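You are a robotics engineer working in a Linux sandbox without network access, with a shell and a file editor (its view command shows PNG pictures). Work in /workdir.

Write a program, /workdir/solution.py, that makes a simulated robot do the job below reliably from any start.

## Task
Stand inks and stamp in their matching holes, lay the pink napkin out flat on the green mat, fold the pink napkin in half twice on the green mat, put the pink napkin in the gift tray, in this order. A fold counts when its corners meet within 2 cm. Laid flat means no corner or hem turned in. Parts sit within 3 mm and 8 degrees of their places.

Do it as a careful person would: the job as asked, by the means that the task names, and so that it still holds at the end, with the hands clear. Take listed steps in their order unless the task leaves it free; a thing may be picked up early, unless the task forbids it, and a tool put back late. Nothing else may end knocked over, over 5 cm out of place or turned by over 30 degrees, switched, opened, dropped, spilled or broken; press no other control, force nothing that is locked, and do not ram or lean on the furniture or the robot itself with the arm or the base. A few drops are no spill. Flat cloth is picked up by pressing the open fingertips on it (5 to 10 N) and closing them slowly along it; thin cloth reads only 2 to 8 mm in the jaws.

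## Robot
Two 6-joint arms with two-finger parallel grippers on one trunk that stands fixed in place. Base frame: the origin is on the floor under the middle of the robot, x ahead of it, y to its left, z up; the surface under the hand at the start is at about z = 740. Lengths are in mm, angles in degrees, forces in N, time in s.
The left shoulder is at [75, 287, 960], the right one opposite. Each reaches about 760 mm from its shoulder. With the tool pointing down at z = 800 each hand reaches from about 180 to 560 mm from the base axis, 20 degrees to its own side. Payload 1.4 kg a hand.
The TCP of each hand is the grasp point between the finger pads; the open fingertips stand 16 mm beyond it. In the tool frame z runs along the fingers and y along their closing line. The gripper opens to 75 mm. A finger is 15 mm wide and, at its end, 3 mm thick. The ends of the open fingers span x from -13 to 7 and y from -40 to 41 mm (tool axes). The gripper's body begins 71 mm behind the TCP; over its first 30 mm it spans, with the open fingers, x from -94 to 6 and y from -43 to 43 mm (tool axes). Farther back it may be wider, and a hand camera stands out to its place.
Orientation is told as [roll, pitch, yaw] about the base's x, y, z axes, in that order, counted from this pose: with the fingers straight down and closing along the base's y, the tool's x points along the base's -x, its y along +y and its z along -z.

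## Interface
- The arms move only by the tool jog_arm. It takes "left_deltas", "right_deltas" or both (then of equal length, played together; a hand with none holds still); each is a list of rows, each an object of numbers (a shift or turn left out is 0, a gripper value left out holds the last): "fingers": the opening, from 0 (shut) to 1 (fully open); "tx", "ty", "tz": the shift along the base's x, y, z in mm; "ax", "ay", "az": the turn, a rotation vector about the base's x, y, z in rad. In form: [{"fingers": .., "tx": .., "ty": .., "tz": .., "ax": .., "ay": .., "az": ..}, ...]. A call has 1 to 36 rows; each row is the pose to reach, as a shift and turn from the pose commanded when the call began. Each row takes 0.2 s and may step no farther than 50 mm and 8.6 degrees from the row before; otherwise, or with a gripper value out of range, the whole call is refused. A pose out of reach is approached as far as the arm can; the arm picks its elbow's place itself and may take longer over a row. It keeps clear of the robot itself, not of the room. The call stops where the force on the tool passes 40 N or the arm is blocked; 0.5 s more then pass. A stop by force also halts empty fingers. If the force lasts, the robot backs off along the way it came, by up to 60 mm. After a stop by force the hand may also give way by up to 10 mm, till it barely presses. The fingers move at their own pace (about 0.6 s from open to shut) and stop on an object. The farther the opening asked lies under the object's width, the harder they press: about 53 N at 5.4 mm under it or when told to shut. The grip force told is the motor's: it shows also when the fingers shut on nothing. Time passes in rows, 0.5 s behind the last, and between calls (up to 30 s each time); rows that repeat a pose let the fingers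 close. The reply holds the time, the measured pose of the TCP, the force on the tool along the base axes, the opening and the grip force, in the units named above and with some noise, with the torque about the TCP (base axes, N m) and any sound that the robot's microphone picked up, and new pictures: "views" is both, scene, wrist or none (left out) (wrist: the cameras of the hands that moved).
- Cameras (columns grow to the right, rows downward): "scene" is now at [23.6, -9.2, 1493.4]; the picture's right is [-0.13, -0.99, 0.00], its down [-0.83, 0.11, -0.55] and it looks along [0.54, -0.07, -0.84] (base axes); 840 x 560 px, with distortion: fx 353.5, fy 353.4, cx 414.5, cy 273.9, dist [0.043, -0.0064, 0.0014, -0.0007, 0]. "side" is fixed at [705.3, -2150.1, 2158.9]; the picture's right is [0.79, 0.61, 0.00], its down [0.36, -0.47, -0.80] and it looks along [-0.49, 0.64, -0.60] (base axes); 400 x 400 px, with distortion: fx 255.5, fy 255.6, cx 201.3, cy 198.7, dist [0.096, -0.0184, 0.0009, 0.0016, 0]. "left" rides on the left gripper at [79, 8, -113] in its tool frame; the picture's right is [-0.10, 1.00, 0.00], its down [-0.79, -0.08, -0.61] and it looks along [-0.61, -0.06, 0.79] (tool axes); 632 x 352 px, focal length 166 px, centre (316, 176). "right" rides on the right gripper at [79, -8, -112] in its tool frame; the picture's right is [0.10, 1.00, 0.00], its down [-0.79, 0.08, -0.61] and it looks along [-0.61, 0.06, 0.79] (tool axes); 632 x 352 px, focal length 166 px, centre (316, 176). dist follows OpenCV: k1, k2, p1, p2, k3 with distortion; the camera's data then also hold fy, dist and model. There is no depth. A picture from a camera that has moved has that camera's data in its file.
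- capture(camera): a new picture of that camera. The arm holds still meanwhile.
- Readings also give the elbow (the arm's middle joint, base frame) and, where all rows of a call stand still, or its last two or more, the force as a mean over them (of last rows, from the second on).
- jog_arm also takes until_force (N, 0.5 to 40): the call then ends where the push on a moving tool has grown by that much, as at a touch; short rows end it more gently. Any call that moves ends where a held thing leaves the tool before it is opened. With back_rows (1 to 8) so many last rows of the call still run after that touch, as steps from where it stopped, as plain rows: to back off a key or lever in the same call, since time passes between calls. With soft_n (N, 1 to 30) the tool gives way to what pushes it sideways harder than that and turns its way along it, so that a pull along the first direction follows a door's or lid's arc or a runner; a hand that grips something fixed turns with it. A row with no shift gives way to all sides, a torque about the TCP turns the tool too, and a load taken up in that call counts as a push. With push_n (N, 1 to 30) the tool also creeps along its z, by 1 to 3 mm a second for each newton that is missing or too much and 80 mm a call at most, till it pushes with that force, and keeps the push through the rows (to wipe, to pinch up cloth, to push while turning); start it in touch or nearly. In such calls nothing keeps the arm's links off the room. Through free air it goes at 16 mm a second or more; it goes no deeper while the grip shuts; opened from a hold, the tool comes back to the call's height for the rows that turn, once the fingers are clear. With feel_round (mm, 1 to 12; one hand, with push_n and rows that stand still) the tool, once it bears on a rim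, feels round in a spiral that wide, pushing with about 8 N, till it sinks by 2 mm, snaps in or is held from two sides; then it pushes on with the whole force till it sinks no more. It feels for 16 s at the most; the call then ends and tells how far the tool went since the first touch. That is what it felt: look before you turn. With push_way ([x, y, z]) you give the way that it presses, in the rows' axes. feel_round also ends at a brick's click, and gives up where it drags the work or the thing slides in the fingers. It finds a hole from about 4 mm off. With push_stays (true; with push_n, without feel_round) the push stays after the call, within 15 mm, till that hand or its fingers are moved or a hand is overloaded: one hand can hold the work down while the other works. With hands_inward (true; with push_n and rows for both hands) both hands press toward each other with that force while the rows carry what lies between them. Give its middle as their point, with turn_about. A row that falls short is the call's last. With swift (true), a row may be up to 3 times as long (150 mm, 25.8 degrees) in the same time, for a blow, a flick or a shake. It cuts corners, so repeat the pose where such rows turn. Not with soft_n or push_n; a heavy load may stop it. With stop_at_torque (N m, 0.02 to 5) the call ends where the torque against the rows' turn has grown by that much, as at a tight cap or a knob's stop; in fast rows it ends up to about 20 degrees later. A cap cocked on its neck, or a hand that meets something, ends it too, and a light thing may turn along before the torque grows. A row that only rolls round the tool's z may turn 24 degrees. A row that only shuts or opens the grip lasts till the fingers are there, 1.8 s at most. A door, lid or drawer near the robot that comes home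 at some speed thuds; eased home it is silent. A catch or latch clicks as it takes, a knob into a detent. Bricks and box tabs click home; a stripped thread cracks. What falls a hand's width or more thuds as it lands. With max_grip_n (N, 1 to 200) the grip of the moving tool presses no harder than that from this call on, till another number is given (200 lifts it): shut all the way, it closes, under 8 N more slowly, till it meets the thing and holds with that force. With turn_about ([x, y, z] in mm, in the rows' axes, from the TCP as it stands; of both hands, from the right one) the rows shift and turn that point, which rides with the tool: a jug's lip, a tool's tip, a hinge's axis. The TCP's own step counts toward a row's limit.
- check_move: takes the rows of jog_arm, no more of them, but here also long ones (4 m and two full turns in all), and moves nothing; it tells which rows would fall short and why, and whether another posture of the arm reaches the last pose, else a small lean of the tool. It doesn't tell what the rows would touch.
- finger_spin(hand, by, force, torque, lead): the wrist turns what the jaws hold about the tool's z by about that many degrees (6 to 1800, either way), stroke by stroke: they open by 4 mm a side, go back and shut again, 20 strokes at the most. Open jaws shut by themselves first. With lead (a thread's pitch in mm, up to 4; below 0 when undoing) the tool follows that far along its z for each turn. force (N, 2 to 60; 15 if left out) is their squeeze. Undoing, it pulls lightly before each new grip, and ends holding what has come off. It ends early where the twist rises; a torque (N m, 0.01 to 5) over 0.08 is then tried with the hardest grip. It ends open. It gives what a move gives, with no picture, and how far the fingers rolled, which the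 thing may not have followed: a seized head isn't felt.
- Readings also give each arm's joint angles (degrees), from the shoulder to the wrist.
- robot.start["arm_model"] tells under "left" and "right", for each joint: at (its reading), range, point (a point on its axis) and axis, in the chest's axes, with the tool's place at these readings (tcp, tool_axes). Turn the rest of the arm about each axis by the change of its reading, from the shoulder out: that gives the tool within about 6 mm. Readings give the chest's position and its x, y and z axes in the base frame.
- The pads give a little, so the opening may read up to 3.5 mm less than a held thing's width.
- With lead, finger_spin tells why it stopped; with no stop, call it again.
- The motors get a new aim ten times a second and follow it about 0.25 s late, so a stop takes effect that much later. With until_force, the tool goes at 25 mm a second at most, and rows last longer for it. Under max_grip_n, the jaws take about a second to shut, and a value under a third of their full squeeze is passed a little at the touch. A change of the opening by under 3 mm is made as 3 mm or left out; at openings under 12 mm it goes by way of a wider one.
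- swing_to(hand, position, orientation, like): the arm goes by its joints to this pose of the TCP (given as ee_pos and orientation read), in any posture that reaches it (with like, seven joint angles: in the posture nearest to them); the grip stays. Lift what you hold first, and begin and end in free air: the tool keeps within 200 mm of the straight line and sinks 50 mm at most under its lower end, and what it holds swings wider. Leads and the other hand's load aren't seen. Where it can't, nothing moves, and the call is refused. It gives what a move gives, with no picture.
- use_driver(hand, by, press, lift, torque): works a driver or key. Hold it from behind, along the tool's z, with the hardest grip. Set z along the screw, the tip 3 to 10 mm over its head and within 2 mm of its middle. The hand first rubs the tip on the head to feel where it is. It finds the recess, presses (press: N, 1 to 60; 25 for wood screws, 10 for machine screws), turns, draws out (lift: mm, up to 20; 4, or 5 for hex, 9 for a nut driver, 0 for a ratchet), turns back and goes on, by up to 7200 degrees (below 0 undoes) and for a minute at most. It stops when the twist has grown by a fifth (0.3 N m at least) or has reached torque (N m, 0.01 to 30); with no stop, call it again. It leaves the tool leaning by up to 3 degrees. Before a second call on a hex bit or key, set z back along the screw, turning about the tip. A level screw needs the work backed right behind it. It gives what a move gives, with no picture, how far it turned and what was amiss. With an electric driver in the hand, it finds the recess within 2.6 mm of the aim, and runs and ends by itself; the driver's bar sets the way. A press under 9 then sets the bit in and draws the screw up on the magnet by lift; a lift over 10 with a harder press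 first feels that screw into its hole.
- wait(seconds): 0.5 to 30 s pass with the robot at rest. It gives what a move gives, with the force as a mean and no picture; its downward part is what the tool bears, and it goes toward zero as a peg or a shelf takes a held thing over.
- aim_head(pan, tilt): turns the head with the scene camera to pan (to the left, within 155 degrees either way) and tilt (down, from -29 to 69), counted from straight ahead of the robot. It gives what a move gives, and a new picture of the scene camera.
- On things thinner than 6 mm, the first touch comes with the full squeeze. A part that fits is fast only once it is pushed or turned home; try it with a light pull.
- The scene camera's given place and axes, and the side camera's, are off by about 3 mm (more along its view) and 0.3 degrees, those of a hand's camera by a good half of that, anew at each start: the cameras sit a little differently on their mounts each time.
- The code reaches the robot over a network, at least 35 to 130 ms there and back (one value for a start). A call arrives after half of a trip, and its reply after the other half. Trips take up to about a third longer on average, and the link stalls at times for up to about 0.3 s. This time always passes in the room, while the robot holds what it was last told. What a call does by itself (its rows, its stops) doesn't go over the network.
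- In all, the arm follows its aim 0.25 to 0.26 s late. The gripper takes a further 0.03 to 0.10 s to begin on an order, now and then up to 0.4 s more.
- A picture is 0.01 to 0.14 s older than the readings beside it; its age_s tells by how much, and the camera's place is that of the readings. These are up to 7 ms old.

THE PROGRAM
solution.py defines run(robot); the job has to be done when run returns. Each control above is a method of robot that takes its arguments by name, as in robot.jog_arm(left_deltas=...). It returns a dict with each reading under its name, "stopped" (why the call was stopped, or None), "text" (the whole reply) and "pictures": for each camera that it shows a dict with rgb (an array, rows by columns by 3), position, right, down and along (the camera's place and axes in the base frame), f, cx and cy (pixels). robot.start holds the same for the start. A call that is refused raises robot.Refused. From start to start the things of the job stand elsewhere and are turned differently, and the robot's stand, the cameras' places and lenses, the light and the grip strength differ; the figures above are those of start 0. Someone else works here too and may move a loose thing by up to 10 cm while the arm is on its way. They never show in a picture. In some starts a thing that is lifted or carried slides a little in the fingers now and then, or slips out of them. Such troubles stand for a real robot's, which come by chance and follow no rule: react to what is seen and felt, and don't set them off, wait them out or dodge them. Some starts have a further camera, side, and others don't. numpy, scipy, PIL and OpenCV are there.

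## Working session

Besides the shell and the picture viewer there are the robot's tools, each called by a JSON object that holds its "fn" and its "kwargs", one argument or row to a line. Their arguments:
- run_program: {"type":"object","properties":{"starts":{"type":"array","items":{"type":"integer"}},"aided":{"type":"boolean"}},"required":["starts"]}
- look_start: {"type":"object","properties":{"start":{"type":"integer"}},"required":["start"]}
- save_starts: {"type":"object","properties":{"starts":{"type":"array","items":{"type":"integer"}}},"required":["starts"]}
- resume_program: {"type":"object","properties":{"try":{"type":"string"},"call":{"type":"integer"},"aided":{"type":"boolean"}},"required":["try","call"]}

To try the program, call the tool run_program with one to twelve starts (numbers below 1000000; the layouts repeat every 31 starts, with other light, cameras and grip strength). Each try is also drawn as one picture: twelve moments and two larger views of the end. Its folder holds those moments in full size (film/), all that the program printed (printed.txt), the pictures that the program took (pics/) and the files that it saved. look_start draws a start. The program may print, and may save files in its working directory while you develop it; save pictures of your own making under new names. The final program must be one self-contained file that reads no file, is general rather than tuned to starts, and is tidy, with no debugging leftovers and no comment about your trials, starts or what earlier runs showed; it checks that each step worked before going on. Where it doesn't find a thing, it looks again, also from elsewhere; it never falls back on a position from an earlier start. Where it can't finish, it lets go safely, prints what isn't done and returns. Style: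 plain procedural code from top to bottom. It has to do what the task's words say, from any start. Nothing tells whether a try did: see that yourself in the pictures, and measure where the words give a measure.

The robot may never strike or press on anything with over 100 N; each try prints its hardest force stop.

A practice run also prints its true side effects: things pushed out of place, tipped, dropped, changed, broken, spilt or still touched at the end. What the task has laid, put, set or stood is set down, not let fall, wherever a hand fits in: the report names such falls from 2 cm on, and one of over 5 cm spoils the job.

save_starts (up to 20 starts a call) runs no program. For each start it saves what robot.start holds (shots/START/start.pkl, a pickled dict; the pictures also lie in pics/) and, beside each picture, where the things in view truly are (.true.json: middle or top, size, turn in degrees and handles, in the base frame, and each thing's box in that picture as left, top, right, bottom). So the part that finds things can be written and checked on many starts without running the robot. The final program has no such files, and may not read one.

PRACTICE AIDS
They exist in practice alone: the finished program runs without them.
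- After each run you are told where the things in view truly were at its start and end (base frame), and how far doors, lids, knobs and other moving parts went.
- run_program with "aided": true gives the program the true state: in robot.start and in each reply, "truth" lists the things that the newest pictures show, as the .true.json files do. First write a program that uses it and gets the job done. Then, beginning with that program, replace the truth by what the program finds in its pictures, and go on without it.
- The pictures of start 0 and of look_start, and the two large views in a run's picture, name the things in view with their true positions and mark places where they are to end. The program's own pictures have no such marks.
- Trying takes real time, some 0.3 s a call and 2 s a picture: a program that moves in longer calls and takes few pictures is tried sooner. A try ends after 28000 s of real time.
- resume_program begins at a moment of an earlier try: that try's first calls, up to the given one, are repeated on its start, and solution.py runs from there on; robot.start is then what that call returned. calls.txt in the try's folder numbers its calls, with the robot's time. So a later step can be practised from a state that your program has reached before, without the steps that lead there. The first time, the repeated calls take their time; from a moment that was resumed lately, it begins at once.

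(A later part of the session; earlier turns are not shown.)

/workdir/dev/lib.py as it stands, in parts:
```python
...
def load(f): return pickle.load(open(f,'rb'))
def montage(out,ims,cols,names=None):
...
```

```bash
cd /workdir/dev; sed -n 318,362p p4_cloth.py; cat t45.py; cat exp60.py; cat explib.py
```

```text
        middle, offsets = spread_of(poses)
        for side, (_, R), offset in zip(goals, poses, offsets):
            spot = middle + unit(offset) * max(np.linalg.norm(offset), least)
            paths[side].append(aloft(S, side, spot, MAT_Z + height * length, heading(R[:, 1]) - 90))
    return move(S, {side: path + [goals[side]] for side, path in paths.items()}, step=32, hold=1)


def lay(S, frame, length, holds, slack=0.0):
    """Lifts the held napkin clear and lays it down so that it trails from the frame's origin along its x.

    holds gives each hand's (y in the frame, yaw).  Two hands part by up to slack more, till the napkin is taut.
    """
    def point(side, ahead):
        return from_frame(frame, [ahead, holds[side][0] + np.sign(holds[side][0]) * wider], 0)[:2]

    def stage(ahead, z):
        return {side: aloft(S, side, point(side, ahead), z, yaw) for side, (_, yaw) in holds.items()}

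    top, run, wider = MAT_Z + length + 12, length + 90, 0.0
    while run > length and not all(point(side, run)[0] > max(250, S['mat'][0] - 200)
                                   and reaching(S, side, at(point(side, run), top), yaw, 2, 6)
                                   for side, (_, yaw) in holds.items()):
        run -= 5
    middle = 0.55 * run
    if not lift(S, stage(middle, top + 20), length):
        return False
    settle(S, holds, 4, 1)
    for _ in range(int(slack / 8)):
        wider += 8
        move(S, stage(middle, top + 20), hold=1)
        settle(S, holds, 4, 1)
        lack = abs(holds['left'][0]) + wider - abreast(tips(S, 'left'), tips(S, 'right'))[1]
        if lack > 7:
            wider -= lack + 5
            break
    move(S, stage(run, top), step=26, hold=3)
    naplog('up run %d wider %d' % (run, wider))  #DEV
    late = 0.6 * (run - length)
    stages = [stage(late + (run - late) * share, MAT_Z + 24 + (top - MAT_Z - 24) * share) for share in (0.8, 0.6, 0.4, 0.2, 0)]
    return (move(S, {side: [poses[side] for poses in stages + [stage(0, MAT_Z + 16)]] for side in holds}, step=26, hold=1)
            and all(holds_cloth(S, side) for side in holds))


def release(S, sides=tuple(SIDES), opening=40.0, height=6.0):
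    """Lets go of the napkin on the table.  What still hangs from a hand is first brought down over the mat."""
import glob,re,sys,ast,numpy as np
for d in sorted(sum([glob.glob('/workdir/runs/%s_start*'%r) for r in sys.argv[1:]],[])):
    L=[re.sub(r'^\[\d+ \d+s r\d+\] ','',l.rstrip()) for l in open(d+'/printed.txt') if l.strip()]
    for i,l in enumerate(L):
        if l.startswith('fold ') and "'left': [5" in l or l.startswith('fold ') and "'left': [6" in l:
            print('==',d[-11:],re.search(r"\{.*\}",l).group(0))
            B=None
            for m in L[i+1:]:
                if m.startswith(('before','pinched','hanging','laid')):
                    C=np.array(ast.literal_eval(re.search(r'\[\[.*?\]\]',m).group(0)))
                    if B is None:
                        B=C;z=np.array(re.search(r'\]\] \[([ \d-]+)\]',m).group(1).split(),int)
                        near=np.argsort(B[0])[:2];far=np.argsort(B[0])[2:]
                        # order: near a, near b, far a, far b  (a, b = layers)
                        fa=[k for k in far if (k-near[0])%2][0];fb=[k for k in far if k!=fa][0];o=[near[0],near[1],fa,fb]
                        print('   before ',B[:,o].tolist(),z[o])
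                    elif m.startswith('pinched'): print('   pinched',(C-B)[:,o].tolist(),re.search(r'\[[\d.]+, [\d.]+\]',m[m.index(']]'):]).group(0))
                    elif m.startswith('laid'): print('   laid   ',C[:,o].tolist(),np.array(re.search(r'\]\] \[([ \d-]+)\]',m).group(1).split(),int)[o])
                elif m.startswith('pinch '): print('   ',m[:8],m[m.index(')]')+2:].replace(' ',''))
                elif m.startswith('stopped'): print('    ',m[20:100])
                elif m.startswith('centred'): print('   ',m,end='')
                elif m.startswith('JUDGE'): break
DEV['limit']=2650
_pack=pack_napkin
def pack_napkin(S,undone):
    _pack(S,undone);say('FINISHED',undone)
    while time.time()-DEV['T0']<2000:
        take_out(S);_pack(S,undone);say('FINISHED',undone)
def corners(S): return nap()[:,:2]+S['mat'][:2]-DEV['truth'].get('green mat_top',{'top':S['mat']})['top'][:2]

import traceback
def flat_errors(S):
    C=nap()[:,:2];return np.array([np.linalg.norm(C[k]-C[k-1]) for k in range(4)]+[np.linalg.norm(C[0]-C[2]),np.linalg.norm(C[1]-C[3])]).astype(int)
def gaps():
    C=nap();return np.array([np.linalg.norm(C[a]-C[b]) for a,b in ((0,1),(2,3),(1,2),(3,0),(0,2),(1,3))]).astype(int)
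def shown(S,tag):
    S['tag']=tag;line=look_at_napkin(S);C=four_corners(line)
    say('RESULT',tag,gaps(),np.linalg.norm(C-np.roll(C,1,0),axis=1).astype(int),np.array(cv2.minAreaRect(np.float32(line))[1]).astype(int),int(area(line)**.5),S.get('F'));return line
def judged(S,line):
    C=four_corners(line);fr=S.get('last',np.zeros(3))
    say('JUDGE',S['tag'],gaps(),'rect',np.array(sorted(cv2.minAreaRect(np.float32(line))[1])).astype(int),'area',int(area(line)**.5),'sides',np.linalg.norm(C-np.roll(C,1,0),axis=1).astype(int),to_frame(fr,corners(S)).T.round().astype(int).tolist(),(nap()[:,2]-742).astype(int))
corners_true = corners
_stand_parts=stand_parts
def stand_parts(S):
    try: _stand_parts(S)
    except Trouble as t: say('PARTS FAILED',t); S['heap']=[]; withdraw(S)
def ask(S,paths):
    rows={}
    for side,poses in paths.items():
        p0,R0=forward(side,S['command'][side]);rows[side+'_deltas']=[]
        for pose in poses:
            p,R=forward(side,joints_for(S,side,*pose))
            rows[side+'_deltas'].append(dict(zip(('tx','ty','tz','ax','ay','az'),map(float,np.r_[p-p0,rotvec(R@R0.T)]))))
    DEV['calls']+=1
    return S['robot'].r.check_move(**rows)['text']
def revive(robot,call):
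    S=restore(robot);DEV['calls']=call
    for side in SIDES: start_afresh(S,side)
    look_for_tray(S);return S
def state(S,tag):
    S['tag']=tag;line=look_at_napkin(S)
    say('STATE',tag,'area %.3f rough %.1f'%(area(line)/312**2,roughness(line)),'depth',depth_in(line,corners(S)).round(),'z',(nap()[:,2]-742).round());return line
def closeup(S,side,xy,yaw=None):
    travel(S,side,aloft(S,side,xy,MAT_Z+25,yaw),hold=1,fingers={side:60});keep(S,hand_picture(S,side),'close')
def closeups(S,line):
    try:
        C=corners(S);c=line.mean(0);spots=[C.mean(0)] if np.ptp(C,axis=0).max()<120 else [C[C[:,1].argmin()],C[C[:,1].argmax()]]
        for xy in spots:
            side='right' if len(spots)==1 or xy[1]<c[1] else 'left'
            for lean in (0,28)[:3-len(spots)]:
                p=at(xy+8*unit(c-xy),MAT_Z+32);f=reaching(S,side,p,heading(c-xy),lean,5)
                if f and room(S,side,tips_at(p,tool(*f)),hand_points(75))>5:
                    travel(S,side,tips_at(p,tool(*f)),hold=2,fingers={side:75});keep(S,hand_picture(S,side),'close')
            withdraw(S,[side])
    except TimeoutError: raise
    except Exception: print(traceback.format_exc())
```

```bash
cd /workdir/dev; python3 t45.py 090 | cut -c1-260; cat harness.py; cat build.py
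```

```text
== 090_start12 {'left': [58.0, -90.0, 36.0], 'right': [-58.0, 90.0, 4.0]}
   before  [[-158, -154, 151, 159], [-77, -79, -76, -74]] [2 3 3 8]
    centred left 160.6 170.6    centred right 155.2 161.6    pinch 70 [[[-3,-1],[2,7]],[[-3,-2],[-2,-1]]][2.5,2.7]
   pinched [[25, 30, -27, -47], [4, 0, -4, -16]] [2.5, 2.7]
   laid    [[137, 122, 120, 108], [-69, -77, -85, -101]] [1 1 2 6]
== 090_start12 {'left': [58.0, -90.0, 36.0], 'right': [-58.0, 90.0, 4.0]}
   before  [[-159, -151, 149, 160], [-74, -74, -79, -77]] [1 1 7 5]
    centred left 166.2 166.9    centred right 159.5 164.6     row 13 (right hand): the held thing left the tool; the commanded pose is now the
    pinch 70 [[[-3,-2],[0,3]],[[-3,-1],[1,0]]][2.2,2.7]
   pinched [[36, 25, -47, -50], [-9, -3, -14, -20]] [2.2, 2.7]
   laid    [[120, 126, 98, 114], [-83, -74, -87, -90]] [ 3 12 14 11]
== 090_start14 {'left': [57.0, -90.0, 36.0], 'right': [-57.0, 90.0, 8.0]}
   before  [[-158, -153, 158, 159], [-75, -73, -78, -77]] [1 2 1 1]
    centred left 164.4 176.7    centred right 158.6 161.3     row 4 (right hand): the held thing left the tool; the commanded pose is now the 
    pinch 70 [[[1,0],[1,-1]]][2.4,2.6]
   pinched [[25, 30, -33, -48], [8, 5, 1, -7]] [2.4, 2.6]
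   laid    [[141, 126, 141, 124], [-58, -64, -60, -73]] [2 1 3 1]
== 090_start14 {'left': [58.0, -90.0, 36.0], 'right': [-58.0, 90.0, 4.0]}
   before  [[-159, -154, 153, 158], [-76, -78, -74, -73]] [5 1 4 6]
    centred left 165.3 164.9    centred right 158.3 164.4    pinch 70 [[[-2,-1],[0,1]]][2.8,3.8]
   pinched [[35, 31, -40, -33], [-4, -2, -8, -7]] [2.8, 3.8]
   laid    [[131, 134, 118, 134], [-78, -74, -80, -72]] [ 1  5  3 11]
== 090_start18 {'left': [59.0, -90.0, 32.0], 'right': [-59.0, 90.0, 8.0]}
   before  [[-160, -145, 153, 156], [-75, -61, -78, -77]] [1 1 5 2]
    centred left 169.6 167.8    centred right 159.4 160.6    pinch 70 [[[-3,-3],[0,-1]],[[0,-4],[2,2]],[[-1,-1],[1,-1]]][3.5,3.0]
   pinched [[38, 33, -49, -48], [-6, -3, -15, -18]] [3.5, 3.0]
   laid    [[124, 115, 109, 109], [-80, -64, -89, -93]] [ 4 13  7  5]
== 090_start18 {'left': [59.0, -90.0, 36.0], 'right': [-59.0, 90.0, 4.0]}
   before  [[-161, -158, 146, 158], [-71, -73, -79, -77]] [3 3 1 1]
    centred left 161.2 165.0    centred right 161.1 161.3     row 13 (right hand): the held thing left the tool; the commanded pose is now the
    pinch 70 [[[0,-4],[2,1]],[[-3,-2],[3,3]],[[0,-1],[2,-2]]][2.4,7.8]
== 090_start18 {'left': [59.0, -90.0, 32.0], 'right': [-59.0, 90.0, 8.0]}
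   before  [[-160, -155, 147, 161], [-75, -76, -77, -79]] [3 3 2 1]
    centred left 160.5 164.9    centred right 161.6 163.4== 090_start19 {'left': [58.0, -90.0, 32.0], 'right': [-58.0, 90.0, 8.0]}
   before  [[-155, -154, 156, 154], [-75, -74, -75, -75]] [1 2 1 1]
    centred left 161.1 171.4    centred right 156.9 160.1     row 9 (right hand): the held thing left the tool; the commanded pose is now the 
    pinch 70 [[[-5,-2],[3,3]],[[0,-2],[-1,-1]],[[1,-1],[1,0]]][2.5,3.9]
   pinched [[31, 33, -37, -50], [-2, -2, -9, -14]] [2.5, 3.9]
   laid    [[130, 128, 132, 113], [-69, -69, -73, -80]] [2 1 3 1]
== /090_start2 {'left': [58.0, -90.0, 32.0], 'right': [-58.0, 90.0, 16.0]}
   before  [[-158, -152, 154, 160], [-83, -75, -77, -74]] [ 1  2  1 10]
    centred left 160.4 155.8    centred right 162.9 169.5    pinch 70 [[[-4,4],[-2,0]],[[-2,2],[-2,-1]]][2.4,2.9]
   pinched [[43, 43, -32, -38], [-8, -10, 0, -3]] [2.4, 2.9]
   laid    [[118, 111, 129, 128], [-92, -93, -77, -77]] [ 6  4  1 16]
== 090_start31 {'left': [58.0, -90.0, 40.0], 'right': [-58.0, 90.0, 4.0]}
   before  [[-159, -152, 154, 157], [-77, -79, -77, -72]] [1 1 1 1]
    centred left 163.8 166.7    centred right 156.1 162.5     row 9 (right hand): the held thing left the tool; the commanded pose is now the 
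     row 4 (left hand): the held thing left the tool; the commanded pose is now the m
    pinch 70 [[[-5,-1],[3,3]],[[-1,0],[0,0]]][2.4,2.7]
   pinched [[20, 25, -20, -33], [12, 9, 8, 0]] [2.4, 2.7]
   laid    [[139, 122, 139, 124], [-70, -77, -67, -75]] [1 1 2 1]
== 090_start31 {'left': [59.0, -90.0, 40.0], 'right': [-59.0, 82.0, 4.0]}
   before  [[-157, -150, 145, 153], [-80, -41, -58, -70]] [7 1 2 5]
    centred left 155.2 164.5    centred right 163.9 109.1     row 14 (right hand): the held thing left the tool; the commanded pose is now the
    pinch 70 [[[-7,-2],[3,3]],[[1,-2],[2,0]]][8.6,2.7]
== 090_start38 {'left': [58.0, -90.0, 36.0], 'right': [-58.0, 90.0, 16.0]}
   before  [[-157, -149, 159, 158], [-77, -71, -75, -77]] [1 9 1 1]
    centred left 167.1 164.7    centred right 157.4 164.3     row 9 (right hand): the held thing left the tool; the commanded pose is now the 
    pinch 70 [[[-5,0],[-1,1]],[[1,2],[0,2]]][2.5,3.8]
   pinched [[34, 34, -33, -32], [0, 0, -1, 1]] [2.5, 3.8]
   laid    [[132, 125, 132, 128], [-68, -67, -67, -73]] [1 0 2 1]
== 090_start38 {'left': [59.0, -90.0, 40.0], 'right': [-59.0, 90.0, 12.0]}
   before  [[-156, -155, 156, 154], [-76, -75, -76, -76]] [4 3 8 7]
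    centred left 160.5 155.9    centred right 161.0 158.1    pinch 70 [[[-3,0],[0,1]]][4.0,2.7]
   pinched [[30, 29, -51, -34], [4, 1, -20, -8]] [4.0, 2.7]
   laid    [[125, 129, 117, 131], [-78, -77, -87, -67]] [1 1 9 9]
== /090_start4 {'left': [59.0, -90.0, 36.0], 'right': [-59.0, 90.0, 16.0]}
   before  [[-161, -155, 158, 155], [-78, -79, -79, -75]] [1 2 1 2]
    centred left 158.1 156.9    centred right 160.0 159.6    pinch 70 [[[-4,1],[1,-1]]][2.9,2.7]
   pinched [[25, 30, -33, -34], [7, 4, -4, -5]] [2.9, 2.7]
   laid    [[137, 122, 124, 121], [-70, -74, -79, -77]] [1 1 2 3]
== 090_start48 {'left': [57.0, -90.0, 36.0], 'right': [-57.0, 90.0, 4.0]}
   before  [[-154, -149, 155, 156], [-74, -75, -77, -77]] [1 1 1 8]
    centred left 172.6 176.2    centred right 156.6 160.7    pinch 70 [[[0,0],[0,-1]]][11.2,2.4]
== 090_start48 {'left': [58.0, -90.0, 36.0], 'right': [-58.0, 90.0, 4.0]}
   before  [[-149, -130, 147, 150], [-76, -78, -75, -74]] [2 1 1 8]
    centred left 168.4 165.8    centred right 149.6 155.5    pinch 70 [[[-2,0],[2,1]]][2.4,3.5]
   pinched [[29, 24, -23, -27], [-9, -8, -3, -5]] [2.4, 3.5]
   laid    [[127, 103, 130, 128], [-78, -80, -69, -73]] [ 1  8  1 12]
== /090_start8 {'left': [57.0, -90.0, 40.0], 'right': [-57.0, 90.0, 12.0]}
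   before  [[-159, -155, 156, 159], [-75, -74, -76, -72]] [-1  0  1  2]
    centred left 159.7 168.6    centred right 158.0 160.2     row 12 (right hand): the held thing left the tool; the commanded pose is now the
     row 1 (left hand): the held thing left the tool; the commanded pose is now the m
    pinch 70 [[[-3,-1],[3,7]],[[-1,-2],[0,-1]]][2.4,2.6]
   pinched [[15, 29, -34, -56], [14, 5, -2, -12]] [2.4, 2.6]
   laid    [[158, 128, 131, 118], [-43, -68, -58, -75]] [1 1 4 2]
== /090_start8 {'left': [58.0, -90.0, 40.0], 'right': [-58.0, 90.0, 8.0]}
   before  [[-162, -149, 150, 158], [-78, -76, -81, -63]] [5 5 1 3]
    centred left 169.3 169.5    centred right 161.0 158.8     row 9 (left hand): the held thing left the tool; the commanded pose is now the m
     row 4 (left hand): the held thing left the tool; the commanded pose is now the m
    pinch 70 [[[-4,-2],[4,3]],[[-2,-4],[2,1]],[[-2,-1],[2,1]]][2.2,7.8]
     row 2 (right hand): the held thing left the tool; the commanded pose is now the 
== /090_start9 {'left': [56.0, -90.0, 36.0], 'right': [-56.0, 90.0, 4.0]}
   before  [[-156, -144, 157, 156], [-74, -59, -78, -77]] [7 7 2 1]
    centred left 176.9 178.9    centred right 164.5 159.9    pinch 70 [[[-2,-5],[2,3]],[[-1,-3],[1,3]],[[-1,-1],[1,1]]][12.7,2.7]
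== /090_start9 {'left': [58.0, -90.0, 36.0], 'right': [-58.0, 90.0, 4.0]}
   before  [[-154, -143, 149, 154], [-71, -56, -82, -81]] [5 6 1 1]
    centred left 167.0 168.8    centred right 160.4 154.5     row 9 (left hand): the held thing left the tool; the commanded pose is now the m
    pinch 70 [[[-2,-6],[3,2]],[[-1,-2],[3,2]],[[-1,-1],[2,2]]][12.7,2.5]
== /090_start9 {'left': [57.0, -90.0, 36.0], 'right': [-57.0, 90.0, 4.0]}
   before  [[-156, -144, 148, 155], [-68, -54, -82, -82]] [5 7 1 1]
    centred left 163.9 169.4    centred right 161.5 157.2    pinch 70 [[[-2,-5],[5,6]],[[-2,-3],[2,-1]],[[0,-2],[1,-2]]][14.0,3.6]
== /090_start9 {'left': [53.0, -90.0, 40.0], 'right': [-53.0, 90.0, 4.0]}
   before  [[-159, -151, 158, 155], [-74, -61, -68, -70]] [1 2 1 5]

# ---- development harness
import pickle, base64, zlib, time
np.set_printoptions(precision=1, suppress=True, linewidth=200)
DEV = {'calls': 0, 'truth': {}, 'n': 0, 'T0': time.time()}
class Wrap:
    def __init__(self, robot):
        self.r = robot; self.start = robot.start; self.Refused = robot.Refused; self.note(robot.start)
    def note(self, rep):
        for t in rep.get('truth', []) or []:
            DEV['truth'][t['name'] + ('_top' if 'top' in t else '')] = t
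        if 't' in rep: DEV['t'] = rep['t']
    def __getattr__(self, name):
        def call(**k):
            if time.time() - DEV['T0'] > DEV.get('limit', 3300): DEV['limit'] = 1e9; raise TimeoutError('dev limit')
            DEV['calls'] += 1
            rep = getattr(self.r, name)(**k); self.note(rep)
            odd = [l for l in rep['text'].split('\n') if not l.startswith(('t:', 'left_', 'right_', 'chest', 'head pan', 'left joints allow', 'right joints allow', 'taken', 'hardest', 'stops so far', 'stopped'))]
            if odd: print('NOTE', DEV['calls'], odd)
            return rep
        return call
def nap():
    t = DEV['truth'].get('pink napkin'); return np.array(t['own_corners']) if t else np.zeros((4, 3))
def say(*a):
    print('[%d %.0fs r%.0f]' % (DEV['calls'], DEV.get('t', 0), time.time() - DEV['T0']), *a)
def naplog(tag):
    t = DEV['truth'].get('pink napkin')
    if t: say(tag, 'open', t['lies_open'], 'top', t['top_z'], np.array(t['own_corners']).astype(int).tolist(), {k: v for k, v in t.items() if k not in ('name', 'centre', 'corners', 'top_z', 'own_corners', 'lies_open', 'box')} or '')
def keep(S, pic, tag=''):
    DEV['n'] += 1
    pickle.dump((pic, dict(DEV['truth']), {s: hand(S, s) for s in SIDES}, {s: width(S, s) for s in SIDES}, S.get('mat')), open('p%03d_%s_%s.pkl' % (DEV['calls'], pic.get('side', 'head'), tag), 'wb'))
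    return pic
def checkpoint(S, tag):
    d = {k: v for k, v in S.items() if k not in ('robot', 'reply')}
    pickle.dump((d, DEV['calls'], DEV['truth']), open('ck_%s.pkl' % tag, 'wb')); say('checkpoint', tag)
def restore(robot):
    d, DEV['calls'], DEV['truth'] = pickle.loads(zlib.decompress(base64.b64decode(RESUME)))
    robot = Wrap(robot)
    S = dict({'astray': set(), 'let go at': []}, **d, robot=robot, reply=robot.start)
    if 't' not in robot.start:
        S['reply'] = robot.wait(seconds=0.5)
    return S
RESUME = None
def leads(S): return {s: np.degrees(S['command'][s] - joints_read(S, s)).round(1).tolist() for s in SIDES}
NAMES = dict(blue='blue ink bottle', red='red ink bottle', yellow='yellow ink bottle', green='green ink bottle', brown='snowflake stamp')
def truth_error(S, colour, foot):
    T = DEV['truth']
    if NAMES[colour] not in T: return None
    return foot[:2] - T[NAMES[colour]]['centre'][:2] - S['mat'][:2] + T['green mat_top']['top'][:2], T[NAMES[colour]]['tilt']
def truth_hole(colour):
    T = DEV['truth']
    if NAMES[colour] not in T: return None
    t, b = T['gift tray'], T[NAMES[colour]]
    return b['centre'][:2] - from_frame(np.r_[t['centre'][:2], np.radians(t['yaw'])], HOLES[colour], 0)[:2], b['foot_top_z'][0], b['tilt']
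import sys,base64,zlib,pickle,glob
# build.py exp.py [checkpoint.pkl]
s=''.join(open(f).read() for f in sorted(glob.glob('/workdir/dev/p[0-9]_*.py')))
if sys.argv[1]=='final':
    s=''.join(l for l in s.splitlines(True) if '#DEV' not in l)
else:
    s+=open('/workdir/dev/harness.py').read()+open('/workdir/dev/explib.py').read()
    if len(sys.argv)>2:
        b=open(sys.argv[2],'rb').read()
        s+='RESUME = %r\n'%base64.b64encode(zlib.compress(b)).decode()
        print('resume at call',pickle.loads(b)[1])
    if sys.argv[1]!='dev': s+=open('/workdir/dev/'+sys.argv[1]).read()
compile(s,'solution.py','exec')
open('/workdir/solution.py','w').write(s)
```

```bash
cd /workdir/dev; cat lib.py; cat tv.py; ls ../runs/090_start9 | head -80; sed -n 1,260p p1_base.py
```

```text
import glob,pickle,json,sys,time
exec(''.join(open(f).read() for f in sorted(glob.glob('/workdir/dev/p[0-9]_*.py'))))
np.set_printoptions(precision=1,suppress=True,linewidth=200)
def load(f): return pickle.load(open(f,'rb'))
def montage(out,ims,cols,names=None):
    H=max(i.shape[0] for i in ims);W=max(i.shape[1] for i in ims)
    M=np.zeros(((len(ims)+cols-1)//cols*H,cols*W,3),np.uint8)
    for k,i in enumerate(ims):
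        i=np.ascontiguousarray(np.clip(i,0,255).astype(np.uint8))
        if i.ndim==2: i=np.dstack([i]*3)
        if names: cv2.putText(i,str(names[k]),(4,14),0,0.45,(255,255,0),1)
        M[k//cols*H:k//cols*H+i.shape[0],k%cols*W:k%cols*W+i.shape[1]]=i
    cv2.imwrite(out,M[:,:,::-1])
def ortho(pic,frame,u,v,z):
    U,V=np.meshgrid(u,v)
    uv=project(pic,from_frame(frame,np.stack([U,V],-1),z)).astype(np.float32)
    return cv2.remap(pic['rgb'],uv[...,0],uv[...,1],cv2.INTER_CUBIC)

def say(*a): print(*a)
def keep(S,pic,tag=''): return pic
def naplog(tag): pass
def topview(f,size=400,scale=1.6,centre=None):
    pic,T,H,W,mat=load(f);off=mat[:2]-T['green mat_top']['top'][:2]
    line=pic.get('line');c=(line.min(0)+line.max(0))/2 if centre is None and line is not None else (mat[:2] if centre is None else centre)
    u=(size/2-np.arange(size))*scale;U,V=np.meshgrid(u,u,indexing='ij')
    uv=project(pic,from_frame(np.r_[c,0],np.stack([U,V],-1),744)).astype(np.float32)
    im=cv2.remap(pic['rgb'],uv[...,0],uv[...,1],cv2.INTER_CUBIC)
    px=lambda p:np.int32(np.round((size/2-(np.asarray(p)[...,:2]-c)/scale)[...,::-1]))
    if line is not None:
        for p in px(line[::4]): cv2.circle(im,tuple(map(int,p)),0,(0,0,255),-1)
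    for k,p in enumerate(T['pink napkin']['own_corners']):
        q=tuple(map(int,px(np.array(p[:2])+off)));cv2.circle(im,q,3,(255,255,0),1);cv2.putText(im,str(k),(q[0]+4,q[1]-4),0,0.4,(255,255,0),1)
    return im,px,f.split('/')[-2][4:]+' '+f.split('/')[-1][:-4].replace('_head','')+' %.2f'%T['pink napkin']['lies_open']
# tv.py out cols size scale files...
exec(open('/workdir/dev/lib.py').read())
r=[topview(f,int(sys.argv[3]),float(sys.argv[4])) for f in sys.argv[5:]]
montage(sys.argv[1],[a[0] for a in r],int(sys.argv[2]),[a[2] for a in r])
calls.txt
ck_flat1032.pkl
ck_flat580.pkl
ck_fold1_1067.pkl
ck_fold1_617.pkl
ck_fold2_644.pkl
ck_fold2_674.pkl
ck_fold2_702.pkl
ck_parts.pkl
ck_ready.pkl
film
film.png
p029_head_survey.pkl
p031_right_blue.pkl
p037_right_blue.pkl
p040_right_held.pkl
p047_head_survey.pkl
p049_left_blue.pkl
p056_left_blue.pkl
p062_left_held.pkl
p065_left_hole.pkl
p069_left_hole.pkl
p084_left_hole.pkl
p088_left_hole.pkl
p1008_head_ironF.pkl
p1020_head_out.pkl
p1032_head_combF.pkl
p103_left_hole.pkl
p1040_left_centre.pkl
p1041_right_centre.pkl
p1057_head_hang.pkl
p1067_head_fold1.pkl
p107_left_hole.pkl
p121_left_inblue.pkl
p123_head_survey.pkl
p125_right_red.pkl
p130_right_red.pkl
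p134_right_held.pkl
p141_head_survey.pkl
p143_left_red.pkl
p150_left_red.pkl
p153_left_held.pkl
p156_left_hole.pkl
p160_left_hole.pkl
p175_left_inred.pkl
p177_head_survey.pkl
p179_right_yellow.pkl
p187_right_yellow.pkl
p191_right_held.pkl
p198_head_survey.pkl
p200_left_yellow.pkl
p207_left_yellow.pkl
p212_left_held.pkl
p215_left_hole.pkl
p218_left_hole.pkl
p233_left_inyellow.pkl
p235_head_survey.pkl
p237_right_green.pkl
p242_right_green.pkl
p246_right_held.pkl
p253_head_survey.pkl
p255_left_green.pkl
p260_left_green.pkl
p264_left_held.pkl
p267_left_hole.pkl
p271_left_hole.pkl
p286_left_ingreen.pkl
p288_head_survey.pkl
p290_right_brown.pkl
p295_right_brown.pkl
p301_right_held.pkl
p308_head_survey.pkl
p310_left_brown.pkl
p317_left_brown.pkl
p323_left_held.pkl
p326_left_hole.pkl
p333_head_survey.pkl
p335_left_brown.pkl
p343_left_brown.pkl
p349_left_held.pkl
"""Stands the inks and the stamp in the gift tray, lays the napkin flat, folds it twice and puts it in the tray.

Lengths are in mm and angles in radians unless a name or a comment says degrees.  A pose is (position, rotation
matrix).  S is the dict that holds the robot, its last reply and all that has been measured so far.
"""
import itertools

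import cv2
import numpy as np
from scipy.ndimage import gaussian_filter1d, map_coordinates, maximum_filter1d
from scipy.optimize import least_squares
from scipy.spatial.transform import Rotation

# ---------------------------------------------------------------- the arms

SIDES = {'left': 1, 'right': -1}
DOWN = np.diag([-1.0, 1.0, -1.0])
UP = np.array([0.0, 0.0, 1.0])
JOINT_POINTS = np.array([[60, 0, 919], [80, 0, 960], [80, 0, 1224], [325, 0, 1284], [325, 0, 1210], [325, 0, 1210.0]])
JOINT_AXES = np.array([[0, 0, 1], [0, 1, 0], [0, 1, 0], [0, 1, 0], [1, 0, 0], [0, 0, 1.0]])
HOME_TCP = np.array([281, 0, 1043.7])
JOINT_LOW = np.radians([-140, -80, -68, -172, -80, -112])
JOINT_HIGH = np.radians([140, 110, 80, -5, 80, 112])
BACKLASH = np.radians([0.17, 0.05, 0.02, 0.02, 0.12, 0.07])
STIFFNESS = np.array([80, 80, 80, 10, 10, 10.0])
JOINT_LAG = np.array([0, 0, 0, 0.45, 0.45, 0.45])
TIP = 16.0


def rot(vector):
    return cv2.Rodrigues(np.asarray(vector, float))[0]


def rotvec(R):
    return Rotation.from_matrix(R).as_rotvec()


def unit(v):
    return np.asarray(v, float) / (np.linalg.norm(v, axis=-1, keepdims=True) + 1e-12)


def heading(v):
    return np.degrees(np.arctan2(v[1], v[0]))


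def toward(degrees):
    return np.array([np.cos(np.radians(degrees)), np.sin(np.radians(degrees))])


def wrap(degrees, period=360):
    return (degrees + period / 2) % period - period / 2


def at(xy, z):
    return np.array([xy[0], xy[1], z], float)


def grid(*ranges):
    return np.array(list(itertools.product(*ranges)), float)


def tool(yaw=0.0, lean=0.0, roll=0.0):
    """Fingers down, the hand facing yaw, the fingers leaning ahead by lean and to the left by roll (degrees)."""
    yaw, lean, roll = np.radians([yaw, lean, roll])
    return rot([0, 0, yaw]) @ rot([roll, 0, 0]) @ rot([0, -lean, 0]) @ DOWN


def arm_base(side):
    return np.array([60.0, 300.0 * SIDES[side]])


def forward(side, q):
    R, t = np.eye(3), np.array([0.0, 300.0 * SIDES[side], 0.0])
    for point, axis, angle in zip(JOINT_POINTS, JOINT_AXES, q):
        turn = rot(axis * angle)
        t, R = R @ (point - turn @ point) + t, R @ turn
    return R @ HOME_TCP + t, R @ DOWN


def inverse(side, p, R):
    """Joint angles for a pose; the arm is taken as stretched where the pose is too far."""
    wrist = p + R @ [-44, 0, -166.3] - at(arm_base(side), 960)
    pan = np.arctan2(wrist[1], wrist[0])
    M = rot([0, 0, -pan]) @ R @ DOWN
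    pitch, tilt, spin = np.arctan2(M[0, 2], M[2, 2]), -np.arcsin(np.clip(M[1, 2], -1, 1)), np.arctan2(M[1, 0], M[1, 1])
    r, z = np.hypot(wrist[0], wrist[1]) - 20 + 74 * np.sin(pitch), wrist[2] + 74 * np.cos(pitch)
    upper, fore, span = 264.0, np.hypot(245, 60), np.hypot(r, z)
    shoulder = np.arctan2(r, z) - np.arccos(np.clip((upper ** 2 + span ** 2 - fore ** 2) / (2 * upper * span), -1, 1))
    slope = np.arctan2(r - upper * np.sin(shoulder), z - upper * np.cos(shoulder)) - np.arctan2(245, 60)
    return np.array([pan, shoulder, slope - shoulder, pitch - slope, tilt, spin])


def read_pose(reply, side):
    R = Rotation.from_euler('xyz', reply[side + '_orientation'], degrees=True).as_matrix() @ DOWN
    return np.array(reply[side + '_ee_pos'], float), R


def true_pose(side, model, q):
    """Where the tool is at these joint readings; model holds joint offsets (degrees), base shift, camera errors."""
    p, R = forward(side, q + np.radians(model[:6]))
    return p + model[6:9], R


def joints_for(S, side, p, R):
    model = S['model'][side]
    return inverse(side, p - model[6:9], R) - np.radians(model[:6])


def margin(S, side, p, R):
    """Degrees that the joints have left to their limits at a pose; below 0 it is out of reach."""
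    q = joints_for(S, side, p, R)
    return np.degrees(min((q - JOINT_LOW).min(), (JOINT_HIGH - q).min()))


def joints_read(S, side):
    return inverse(side, *read_pose(S['reply'], side))


def joints_now(S, side):
    q = joints_read(S, side)
    return q - BACKLASH * np.tanh((S['command'][side] - q) / 0.003)


def hand(S, side):
    return true_pose(side, S['model'][side], joints_now(S, side))


def friction(q):
    """By how much each joint's command has to lead it before it moves."""
    reach = 264 * np.sin(q[1]) + 130
    return np.radians([0.25, 0.35 + 0.0042 * max(reach, 60), 1.0, 0.7, 0.85, 0.75])


# ---------------------------------------------------------------- moving

class Trouble(Exception):
    """The job cannot be carried on."""


def send(S, plans, fingers=None, **options):
    """Plays rows of commanded joint angles, one list for each side, and keeps track of the command."""
    count = len(next(iter(plans.values())))
    for first in range(0, count, 36):
        rows = {}
        for side, plan in plans.items():
            p0, R0 = forward(side, S['command'][side])
            rows[side + '_deltas'] = []
            for k in range(first, min(first + 36, count)):
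                p, R = forward(side, plan[k])
                row = dict(zip(('tx', 'ty', 'tz', 'ax', 'ay', 'az'), map(float, np.r_[p - p0, rotvec(R @ R0.T)])))
                if fingers and side in fingers:
                    openings = np.atleast_1d(fingers[side])
                    row['fingers'] = float(np.clip(openings[min(k, len(openings) - 1)] / 75, 0, 1))
                rows[side + '_deltas'].append(row)
        if first + 36 < count:
            S['reply'] = S['robot'].jog_arm(**rows, **dict(options, views='none'))
        else:
            S['reply'] = S['robot'].jog_arm(**rows, **dict({'views': 'none'}, **options))
        for side, plan in plans.items():
            S['command'][side] = plan[min(first + 36, count) - 1]
        if S['reply']['stopped']:
            print('stopped:', S['reply']['stopped'])
            for side in plans:
                S['command'][side] = joints_read(S, side)
                S['aim'][side] = hand(S, side)
            return False
        if 'out of reach' in S['reply']['text']:
            for side in plans:
                start_afresh(S, side)
            return False
    return True


def start_afresh(S, side):
    """Makes the command known again, after the robot has changed it by itself, by swinging to where the hand is."""
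    reply = S['reply']
    S['command'][side] = joints_read(S, side)
    try:
        S['reply'] = S['robot'].swing_to(hand=side, position=list(reply[side + '_ee_pos']), like=list(reply[side + '_joint angles']),
                                         orientation=list(reply[side + '_orientation']))
        S['astray'].discard(side)
    except S['robot'].Refused:
        S['astray'].add(side)
        say('swing refused', side)  #DEV
    S['aim'][side] = hand(S, side)


def between(a, b, share):
    return a[0] + (b[0] - a[0]) * share, rot(rotvec(b[1] @ a[1].T) * share) @ a[1]


def move(S, paths, step=38.0, turn=6.5, hold=0, fingers=None, **options):
    """Leads the hands through lists of true poses, with the joints' friction allowed for.  False if stopped."""
    paths = {side: [S['aim'][side]] + (path if isinstance(path, list) else [path]) for side, path in paths.items()}
    poses = {side: [] for side in paths}
    for k in range(len(next(iter(paths.values()))) - 1):
        need = max(max(np.linalg.norm(path[k + 1][0] - path[k][0]) / step,
                       np.degrees(np.linalg.norm(rotvec(path[k + 1][1] @ path[k][1].T))) / turn) for path in paths.values())
        count = max(1, int(np.ceil(need - 1e-6)))
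        for side, path in paths.items():
            poses[side] += [between(path[k], path[k + 1], (i + 1) / count) for i in range(count)]
    plans = {}
    for side, path in paths.items():
        last = joints_read(S, side)
        lead = S['command'][side] - last
        plans[side] = []
        angles = [np.clip(joints_for(S, side, *pose), JOINT_LOW, JOINT_HIGH) for pose in poses[side]]
        for q, after in zip(angles, angles[1:] + angles[-1:]):
            limit = friction(q)
            lead = np.clip(lead + np.clip(5 * (q - last), -0.7 * limit, 0.7 * limit), -limit, limit)
            plans[side].append(q + lead + JOINT_LAG * (after - q))
            last = q
        plans[side] += plans[side][-1:] * hold
        S['aim'][side] = path[-1]
    return send(S, in_small_steps(S, plans), fingers, **options)


def in_small_steps(S, plans):
    """Splits any row that is longer than the robot accepts."""
    def too_long(side, rows):
        poses = [forward(side, q) for q in rows]
        return any(np.linalg.norm(p1 - p0) > 48.5 or np.degrees(np.linalg.norm(rotvec(R1 @ R0.T))) > 8.3
                   for (p0, R0), (p1, R1) in zip(poses, poses[1:]))

    result = {side: [S['command'][side]] for side in plans}
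    for k in range(len(next(iter(plans.values())))):
        count = 2
        while any(too_long(side, np.linspace(result[side][-1], plan[k], count)) for side, plan in plans.items()):
            count += 1
        for side, plan in plans.items():
            result[side] += list(np.linspace(result[side][-1], plan[k], count)[1:])
    return {side: rows[1:] for side, rows in result.items()}


def miss(S, side):
    """How far the fingertips are from where they are meant to be."""
    (p, R), (p_aim, R_aim) = hand(S, side), S['aim'][side]
    return p + TIP * R[:, 2] - p_aim - TIP * R_aim[:, 2]


def settle(S, sides, within=1.5, tries=4):
    """Works off what friction has left between the hands and their aims, the slant of the closing line included."""
    for _ in range(tries):
        plans = {}
        for side in sides:
            slant = np.degrees(hand(S, side)[1][2, 1] - S['aim'][side][1][2, 1])
            if max(np.linalg.norm(miss(S, side)), 4 * abs(slant)) > within:
                goal, q = joints_for(S, side, *S['aim'][side]), joints_read(S, side)
                error = goal - joints_now(S, side)
                way, lead = np.sign(error), S['command'][side] - q
                wanted = q + error + way * np.clip(way * lead, 0.65 * friction(q), friction(q) + np.radians(1.5))
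                plans[side] = [np.where(np.abs(error) > np.radians(0.08), wanted, S['command'][side])] * 2
        if not plans or not send(S, in_small_steps(S, plans)):
            break


def tips_at(point, R):
    """The pose that puts the fingertips at a point."""
    return np.asarray(point, float) - TIP * R[:, 2], R
```

```bash
cd /workdir/dev; sed -n 260,460p p1_base.py; grep -n "def " p3_parts.py p2_see.py p6_tray.py
```

```text
def reaching(S, side, point, yaw=None, lean=10, spare=10, roll=0):
    """Yaw and lean, as near to the wished ones as reach allows, for the fingertips at a point; None if too far."""
    bearing = heading(point[:2] - arm_base(side))
    yaw = bearing if yaw is None else bearing + wrap(yaw - bearing)
    options = [(extra + 45 * share * abs(yaw - bearing) / 30, yaw + share * (bearing - yaw), lean + extra)
               for share in np.linspace(0, 1, 6) for extra in range(0, 90 - int(lean), 3)]
    for _, turned, leaned in sorted(options):
        if margin(S, side, *tips_at(point, tool(turned, leaned, roll))) > spare:
            return turned, leaned
    return None


def grip(S, openings, rows=3, **options):
    """Moves the fingers to these openings (mm) with the arms at rest."""
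    return send(S, {side: [S['command'][side]] * rows for side in openings}, openings, **options)


def width(S, side):
    return S['reply'][side + '_width']


def parked(side):
    return np.array([270.0, 300.0 if side == 'left' else -400.0, 1130.0]), tool(0 if side == 'left' else -25, 35)


def park(S, sides=tuple(SIDES), **options):
    return move(S, {side: parked(side) for side in sides}, step=44, **options)


# ---------------------------------------------------------------- cameras

def camera_axes(pic):
    u, _, v = np.linalg.svd(np.array([pic['right'], pic['down'], pic['along']], float).T)
    return u @ v


def placed(pic, p, R):
    return dict(pic, position=np.asarray(p, float), right=R[:, 0], down=R[:, 1], along=R[:, 2])


def nudged(pic, x):
    return placed(pic, pic['position'] + x[:3], rot(np.radians(x[3:6])) @ camera_axes(pic))


def project(pic, points):
    c = (np.asarray(points, float) - pic['position']) @ np.array([pic['right'], pic['down'], pic['along']], float).T
    depth = np.maximum(c[..., 2], 1e-3)
    x, y = c[..., 0] / depth, c[..., 1] / depth
    if 'dist' in pic:
        k1, k2, p1, p2, k3 = pic['dist']
        r2 = np.minimum(x * x + y * y, 3.0)
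        k = 1 + r2 * (k1 + r2 * (k2 + r2 * k3))
        x, y = x * k + 2 * p1 * x * y + p2 * (r2 + 2 * x * x), y * k + p1 * (r2 + 2 * y * y) + 2 * p2 * x * y
    return np.stack([x * pic['f'] + pic['cx'], y * pic.get('fy', pic['f']) + pic['cy']], -1)


def rays(pic, pixels):
    K = np.array([[pic['f'], 0, pic['cx']], [0, pic.get('fy', pic['f']), pic['cy']], [0, 0, 1]])
    flat = np.asarray(pixels, float).reshape(-1, 1, 2)
    flat = cv2.undistortPoints(flat, K, np.array(pic.get('dist', np.zeros(5)), float)).reshape(-1, 2)
    return np.c_[flat, np.ones(len(flat))] @ camera_axes(pic).T


def on_plane(pic, pixels, z):
    d = rays(pic, pixels)
    return pic['position'] + d * ((z - pic['position'][2]) / np.minimum(d[:, 2], -1e-3))[:, None]


def in_picture(pic, pixels, border=2):
    height, breadth = pic['rgb'].shape[:2]
    return ((pixels >= border) & (pixels <= [breadth - 1 - border, height - 1 - border])).all(-1)


def sample(image, pixels):
    """The image's values at any array of pixel positions."""
    flat = np.asarray(pixels, float).reshape(-1, 2)
    layers = image[..., None] if image.ndim == 2 else image
    values = np.stack([map_coordinates(layers[..., c], flat.T[::-1], output=np.float32, order=1, mode='nearest')
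                       for c in range(layers.shape[2])], -1)
    return values.reshape(np.shape(pixels)[:-1] + image.shape[2:])


def mounted(pic, mount, side, model, q):
    """A hand camera's picture with the place that the arm's model gives it."""
    p, R = true_pose(side, model, q)
    return placed(pic, p + R @ (mount[0] + model[9:12]), R @ rot(np.radians(model[12:15])) @ mount[1])


def hand_picture(S, side):
    """A new picture of a hand's camera, placed where that camera truly is."""
    S['reply'] = S['robot'].jog_arm(**{side + '_deltas': [{}]}, views='wrist')
    pic = S['reply']['pictures'][side]
    p, R = read_pose(S['reply'], side)
    S['mount'][side] = R.T @ (np.array(pic['position'], float) - p), R.T @ camera_axes(pic)
    return dict(mounted(pic, S['mount'][side], side, S['model'][side], joints_now(S, side)), side=side,
                white=S['white'].get(side))


def head_picture(S):
    pic = S['robot'].capture(camera='scene')['pictures']['scene']
    return nudged(dict(pic, position=np.array(pic['position'], float), white=S['white'].get('head')), S['head error'])


# ---------------------------------------------------------------- the mat, and calibrating on its grid

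TABLE_Z = 740.0
MAT_Z = 742.0
MAT_SIZE = np.array([380.0, 420.0])
GRID_SHARE = 0.9434


def to_frame(frame, points):
    """Points in a flat frame (x, y, turn)."""
    c, s = np.cos(frame[2]), np.sin(frame[2])
    return (np.asarray(points, float)[..., :2] - frame[:2]) @ np.array([[c, -s], [s, c]])


def from_frame(frame, points, z):
    c, s = np.cos(frame[2]), np.sin(frame[2])
    xy = np.asarray(points, float) @ np.array([[c, s], [-s, c]]) + frame[:2]
    return np.concatenate([xy, np.broadcast_to(z, xy.shape[:-1])[..., None]], -1)


def smooth(pic, sigma=1.0):
    return cv2.GaussianBlur(pic['rgb'].astype(np.float32), (0, 0), sigma)


def square(size):
    return np.ones((size, size), np.uint8)


def mat_mask(pic):
    red, green, blue = np.moveaxis(smooth(pic), -1, 0)
    mask = (((green - red) / (green + red + 20) > 0.09) & (green > 0.95 * blue)).astype(np.uint8)
    mask = cv2.morphologyEx(cv2.morphologyEx(mask, cv2.MORPH_CLOSE, square(5)), cv2.MORPH_OPEN, square(5))
    count, labels, stats, _ = cv2.connectedComponentsWithStats(mask)
    if count < 2:
        return mask
    return np.isin(labels, 1 + np.flatnonzero(stats[1:, 4] > 0.1 * stats[1:, 4].max())).astype(np.uint8)


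def mat_rim(pic, mask):
    """Pixels where the mat borders on the bare table."""
    outlines = cv2.findContours(mask, cv2.RETR_EXTERNAL, cv2.CHAIN_APPROX_NONE)[0]
    if not outlines:
        return np.zeros((0, 2))
    rim = np.vstack([outline[:, 0] for outline in outlines]).astype(float)
    rim = rim[in_picture(pic, rim, 5)][::2]
    soft = cv2.GaussianBlur(mask.astype(np.float32), (0, 0), 2)
    inward = sample(np.dstack([cv2.Sobel(soft, -1, 1, 0), cv2.Sobel(soft, -1, 0, 1)]), rim)
    inward /= np.linalg.norm(inward, axis=1)[:, None] + 1e-6
    image = smooth(pic)
    greenness = (image[..., 1] - image[..., 0]) / (image[..., 1] + image[..., 0] + 20)
    sharp = sample(greenness, rim + 2.5 * inward) - sample(greenness, rim - 2.5 * inward) > 0.12
    red, green, blue = sample(image, rim - 4 * inward).T
    bare = (green > 0.95 * np.median(image[..., 1][mask > 0])) & (red + blue < 2.14 * green) & (blue > 0.64 * red)
    return rim[sharp & bare]


def off_rim(mat, points):
    return (np.abs(to_frame(mat, points)) - MAT_SIZE / 2).max(-1)


def softened(errors, scale):
    return np.sign(errors) * scale * np.sqrt(np.log1p((errors / scale) ** 2))


def grid_marks(pic, mat, mask, reach):
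    """Points of the mat's grid lines, the pixels where those lines show, and the lines' normals in the picture."""
    lines = np.linspace(-0.5, 0.5, 17) * GRID_SHARE
    middles = (lines[1:] + lines[:-1]) / 2
    a, b = [v.ravel() for v in np.meshgrid(lines, np.r_[middles - 0.01, middles + 0.01])]
    marks, across = np.r_[np.c_[a, b], np.c_[b, a]] * MAT_SIZE, np.repeat(np.eye(2), len(a), 0)
    offsets = np.arange(-11, 11.01, 0.5)
    scans = project(pic, from_frame(mat, marks[:, None] + across[:, None] * offsets[:, None], MAT_Z))
    along = project(pic, from_frame(mat, marks + across[:, ::-1], MAT_Z)) - scans[:, 22]
    normals = along[:, ::-1] * [-1, 1] / (np.linalg.norm(along, axis=1)[:, None] + 1e-9)
    usable = in_picture(pic, scans).all(1) & (np.abs(((scans[:, 24] - scans[:, 22]) * normals).sum(1)) > 0.25)
    marks, scans, normals = marks[usable], scans[usable], normals[usable]
    light = smooth(pic, 0.7)[..., :2].sum(2)
    profiles = map_coordinates(light - cv2.GaussianBlur(light, (0, 0), 1.8), [scans[..., 1], scans[..., 0]], order=3)
    n, i = np.arange(len(marks)), np.argmax(np.where(np.abs(offsets) <= reach, profiles, -99), 1).clip(1, 43)
    before, peak, after = profiles[n, i - 1], profiles[n, i], profiles[n, i + 1]
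    shift = np.clip(0.5 * (before - after) / np.minimum(before - 2 * peak + after, -1e-6), -1, 1)
    found = scans[n, i] + shift[:, None] * (scans[n, i + 1] - scans[n, i - 1]) / 2
    good = (peak > 2.5) & (peak >= before) & (peak >= after) & (sample(cv2.erode(mask, square(5)), found) > 0.5)
    return marks[good], found[good], normals[good]


def find_mat(pic):
    """The mat's frame and the head camera's small error, or None."""
    mask = mat_mask(pic)
    rim_pixels = mat_rim(pic, mask)
    if len(rim_pixels) < 60:
        return None
    rim = on_plane(pic, rim_pixels, MAT_Z)
    inside = on_plane(pic, np.argwhere(mask)[::7, ::-1], MAT_Z)[:, :2].astype(np.float32)
    middle, _, turn = cv2.minAreaRect(inside)
    best = None
p3_parts.py:15:def hand_points(opening):
p3_parts.py:24:def off_tray(S, points):
p3_parts.py:29:def within_floor(S, points):
p3_parts.py:34:def room(S, side, pose, points, spared=None):
p3_parts.py:53:def apart(S, poses):
p3_parts.py:66:def strain(S, side, pose, points):
p3_parts.py:75:def best_grasp(S, side, colour, foot, leans, grips, picking):
p3_parts.py:98:def round_the_base(side, start, goal):
p3_parts.py:110:def travel(S, side, goal, clear=870.0, **options):
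p3_parts.py:121:def withdraw(S, sides=tuple(SIDES)):
p3_parts.py:138:def hole_place(S, colour):
p3_parts.py:142:def look_for_tray(S):
p3_parts.py:157:def sightings(S, pic, colour, least):
p3_parts.py:164:def note_parts(S, pic):
p3_parts.py:171:def seated(S, pic, colour):
p3_parts.py:177:def survey(S):
p3_parts.py:194:def search(S):
p3_parts.py:206:def sight_part(S, side, colour, foot, reach, least):
p3_parts.py:217:def take_part(S, side, colour, yaw, lean, hold):
p3_parts.py:254:def holding(held, foot, yaw):
p3_parts.py:261:def still_held(S, side, held):
p3_parts.py:265:def carry_part(S, side, colour, held, foot, yaw):
p3_parts.py:282:def let_go(S, side, opening):
p3_parts.py:290:def set_down(S, side, colour, held, foot, yaw):
p3_parts.py:302:def elbow_room(S, colour, spots):
p3_parts.py:308:def hand_over(S, colour, lean, hold):
p3_parts.py:335:def astride(colour, foot, axis, way, lean):
p3_parts.py:341:def stand_up(S, colour, foot, axis):
p3_parts.py:386:def sight_hole(S, colour):
p3_parts.py:397:def insert_part(S, colour, held, yaw):
p3_parts.py:402:    def tilted(mouth, off, z, tilt):
p3_parts.py:407:    def foot():
p3_parts.py:441:def stand_part(S, colour):
p3_parts.py:462:def stand_parts(S):
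p2_see.py:29:def likeness(pic, *colours):
p2_see.py:36:def edge_pixels(pic, sides, arcs, feet, axes, step):
p2_see.py:52:def part_scores(pic, image, shape, feet, axes):
p2_see.py:63:def fit_part(pic, shape, foot, axis, free):
p2_see.py:75:def best_places(scores, places, apart, count):
p2_see.py:84:def standing_parts(pic, colour, low, high, z=TABLE_Z + 1):
p2_see.py:97:def lying_part(pic, colour, near, bias):
p2_see.py:113:def circle(middle, radius, count):
p2_see.py:118:def tray_scores(pic, images, frames):
p2_see.py:120:    def seen(image, points, z):
p2_see.py:131:def find_tray(pic, low, high):
p2_see.py:155:def place_by_tray(pic, tray, filled):
p2_see.py:177:        def errors(v):
p6_tray.py:13:def with_tray(S, frame):
p6_tray.py:20:def on_wall(frame, hold, height):
p6_tray.py:26:def way_between(start, goal, count):
p6_tray.py:30:def wall_grip(S, goal, packet=None):
p6_tray.py:48:def carry_tray(S, goal, packet=None):
p6_tray.py:69:def move_tray(S, goal, within=12.0, loaded=False):
p6_tray.py:84:def tray_faults(S, frames):
p6_tray.py:91:def make_room(S):
p6_tray.py:93:    def lack(frames):
p6_tray.py:105:def closed_corner(line):
p6_tray.py:114:def towing(S, frame, ahead, height):
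p6_tray.py:120:def nip(S, corner, inside):
p6_tray.py:136:def lane(tray, slant):
p6_tray.py:141:def dock(S, corner):
p6_tray.py:156:def put_in_tray(S, line):
p6_tray.py:179:def lies_in_tray(S, line):
p6_tray.py:184:def take_out(S):
```

```bash
cd /workdir/dev; ls ../runs/090_start9 ../runs/090_start48 ../runs/090_start14| grep -E "centre|fold|:" | tr '\n' ' '; cat > t46.py <<'E'
exec(open('/workdir/dev/lib.py').read())
fs=sys.argv[2:]
montage(sys.argv[1],[load(f)[0]['rgb'] for f in fs],2,[f[-35:] for f in fs])
E
python3 t46.py /tmp/a.png $(ls ../runs/090_start9/p6[2-3]*centre.pkl) $(ls ../runs/090_start48/p*centre.pkl | sed -n 3,4p) $(ls ../runs/090_start14/p*centre.pkl | sed -n 3,4p)
```

```text
../runs/090_start14: ck_fold1_553.pkl ck_fold1_826.pkl ck_fold2_590.pkl ck_fold2_856.pkl p522_left_centre.pkl p523_right_centre.pkl p553_head_fold1.pkl p561_left_centre.pkl p562_right_centre.pkl p590_head_fold2.pkl p803_left_centre.pkl p804_right_centre.pkl p826_head_fold1.pkl p834_left_centre.pkl p835_right_centre.pkl p856_head_fold2.pkl ../runs/090_start48: ck_fold1_678.pkl ck_fold2_702.pkl ck_fold2_737.pkl p653_left_centre.pkl p654_right_centre.pkl p678_head_fold1.pkl p686_left_centre.pkl p687_right_centre.pkl p702_head_fold2.pkl p710_left_centre.pkl p711_right_centre.pkl p737_head_fold2.pkl ../runs/090_start9: ck_fold1_1067.pkl ck_fold1_617.pkl ck_fold2_644.pkl ck_fold2_674.pkl ck_fold2_702.pkl p1040_left_centre.pkl p1041_right_centre.pkl p1067_head_fold1.pkl p588_left_centre.pkl p589_right_centre.pkl p617_head_fold1.pkl p625_left_centre.pkl p626_right_centre.pkl p644_head_fold2.pkl p652_left_centre.pkl p653_right_centre.pkl p674_head_fold2.pkl p682_left_centre.pkl p683_right_centre.pkl p702_head_fold2.pkl p703_head_fold2.pkl 
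```

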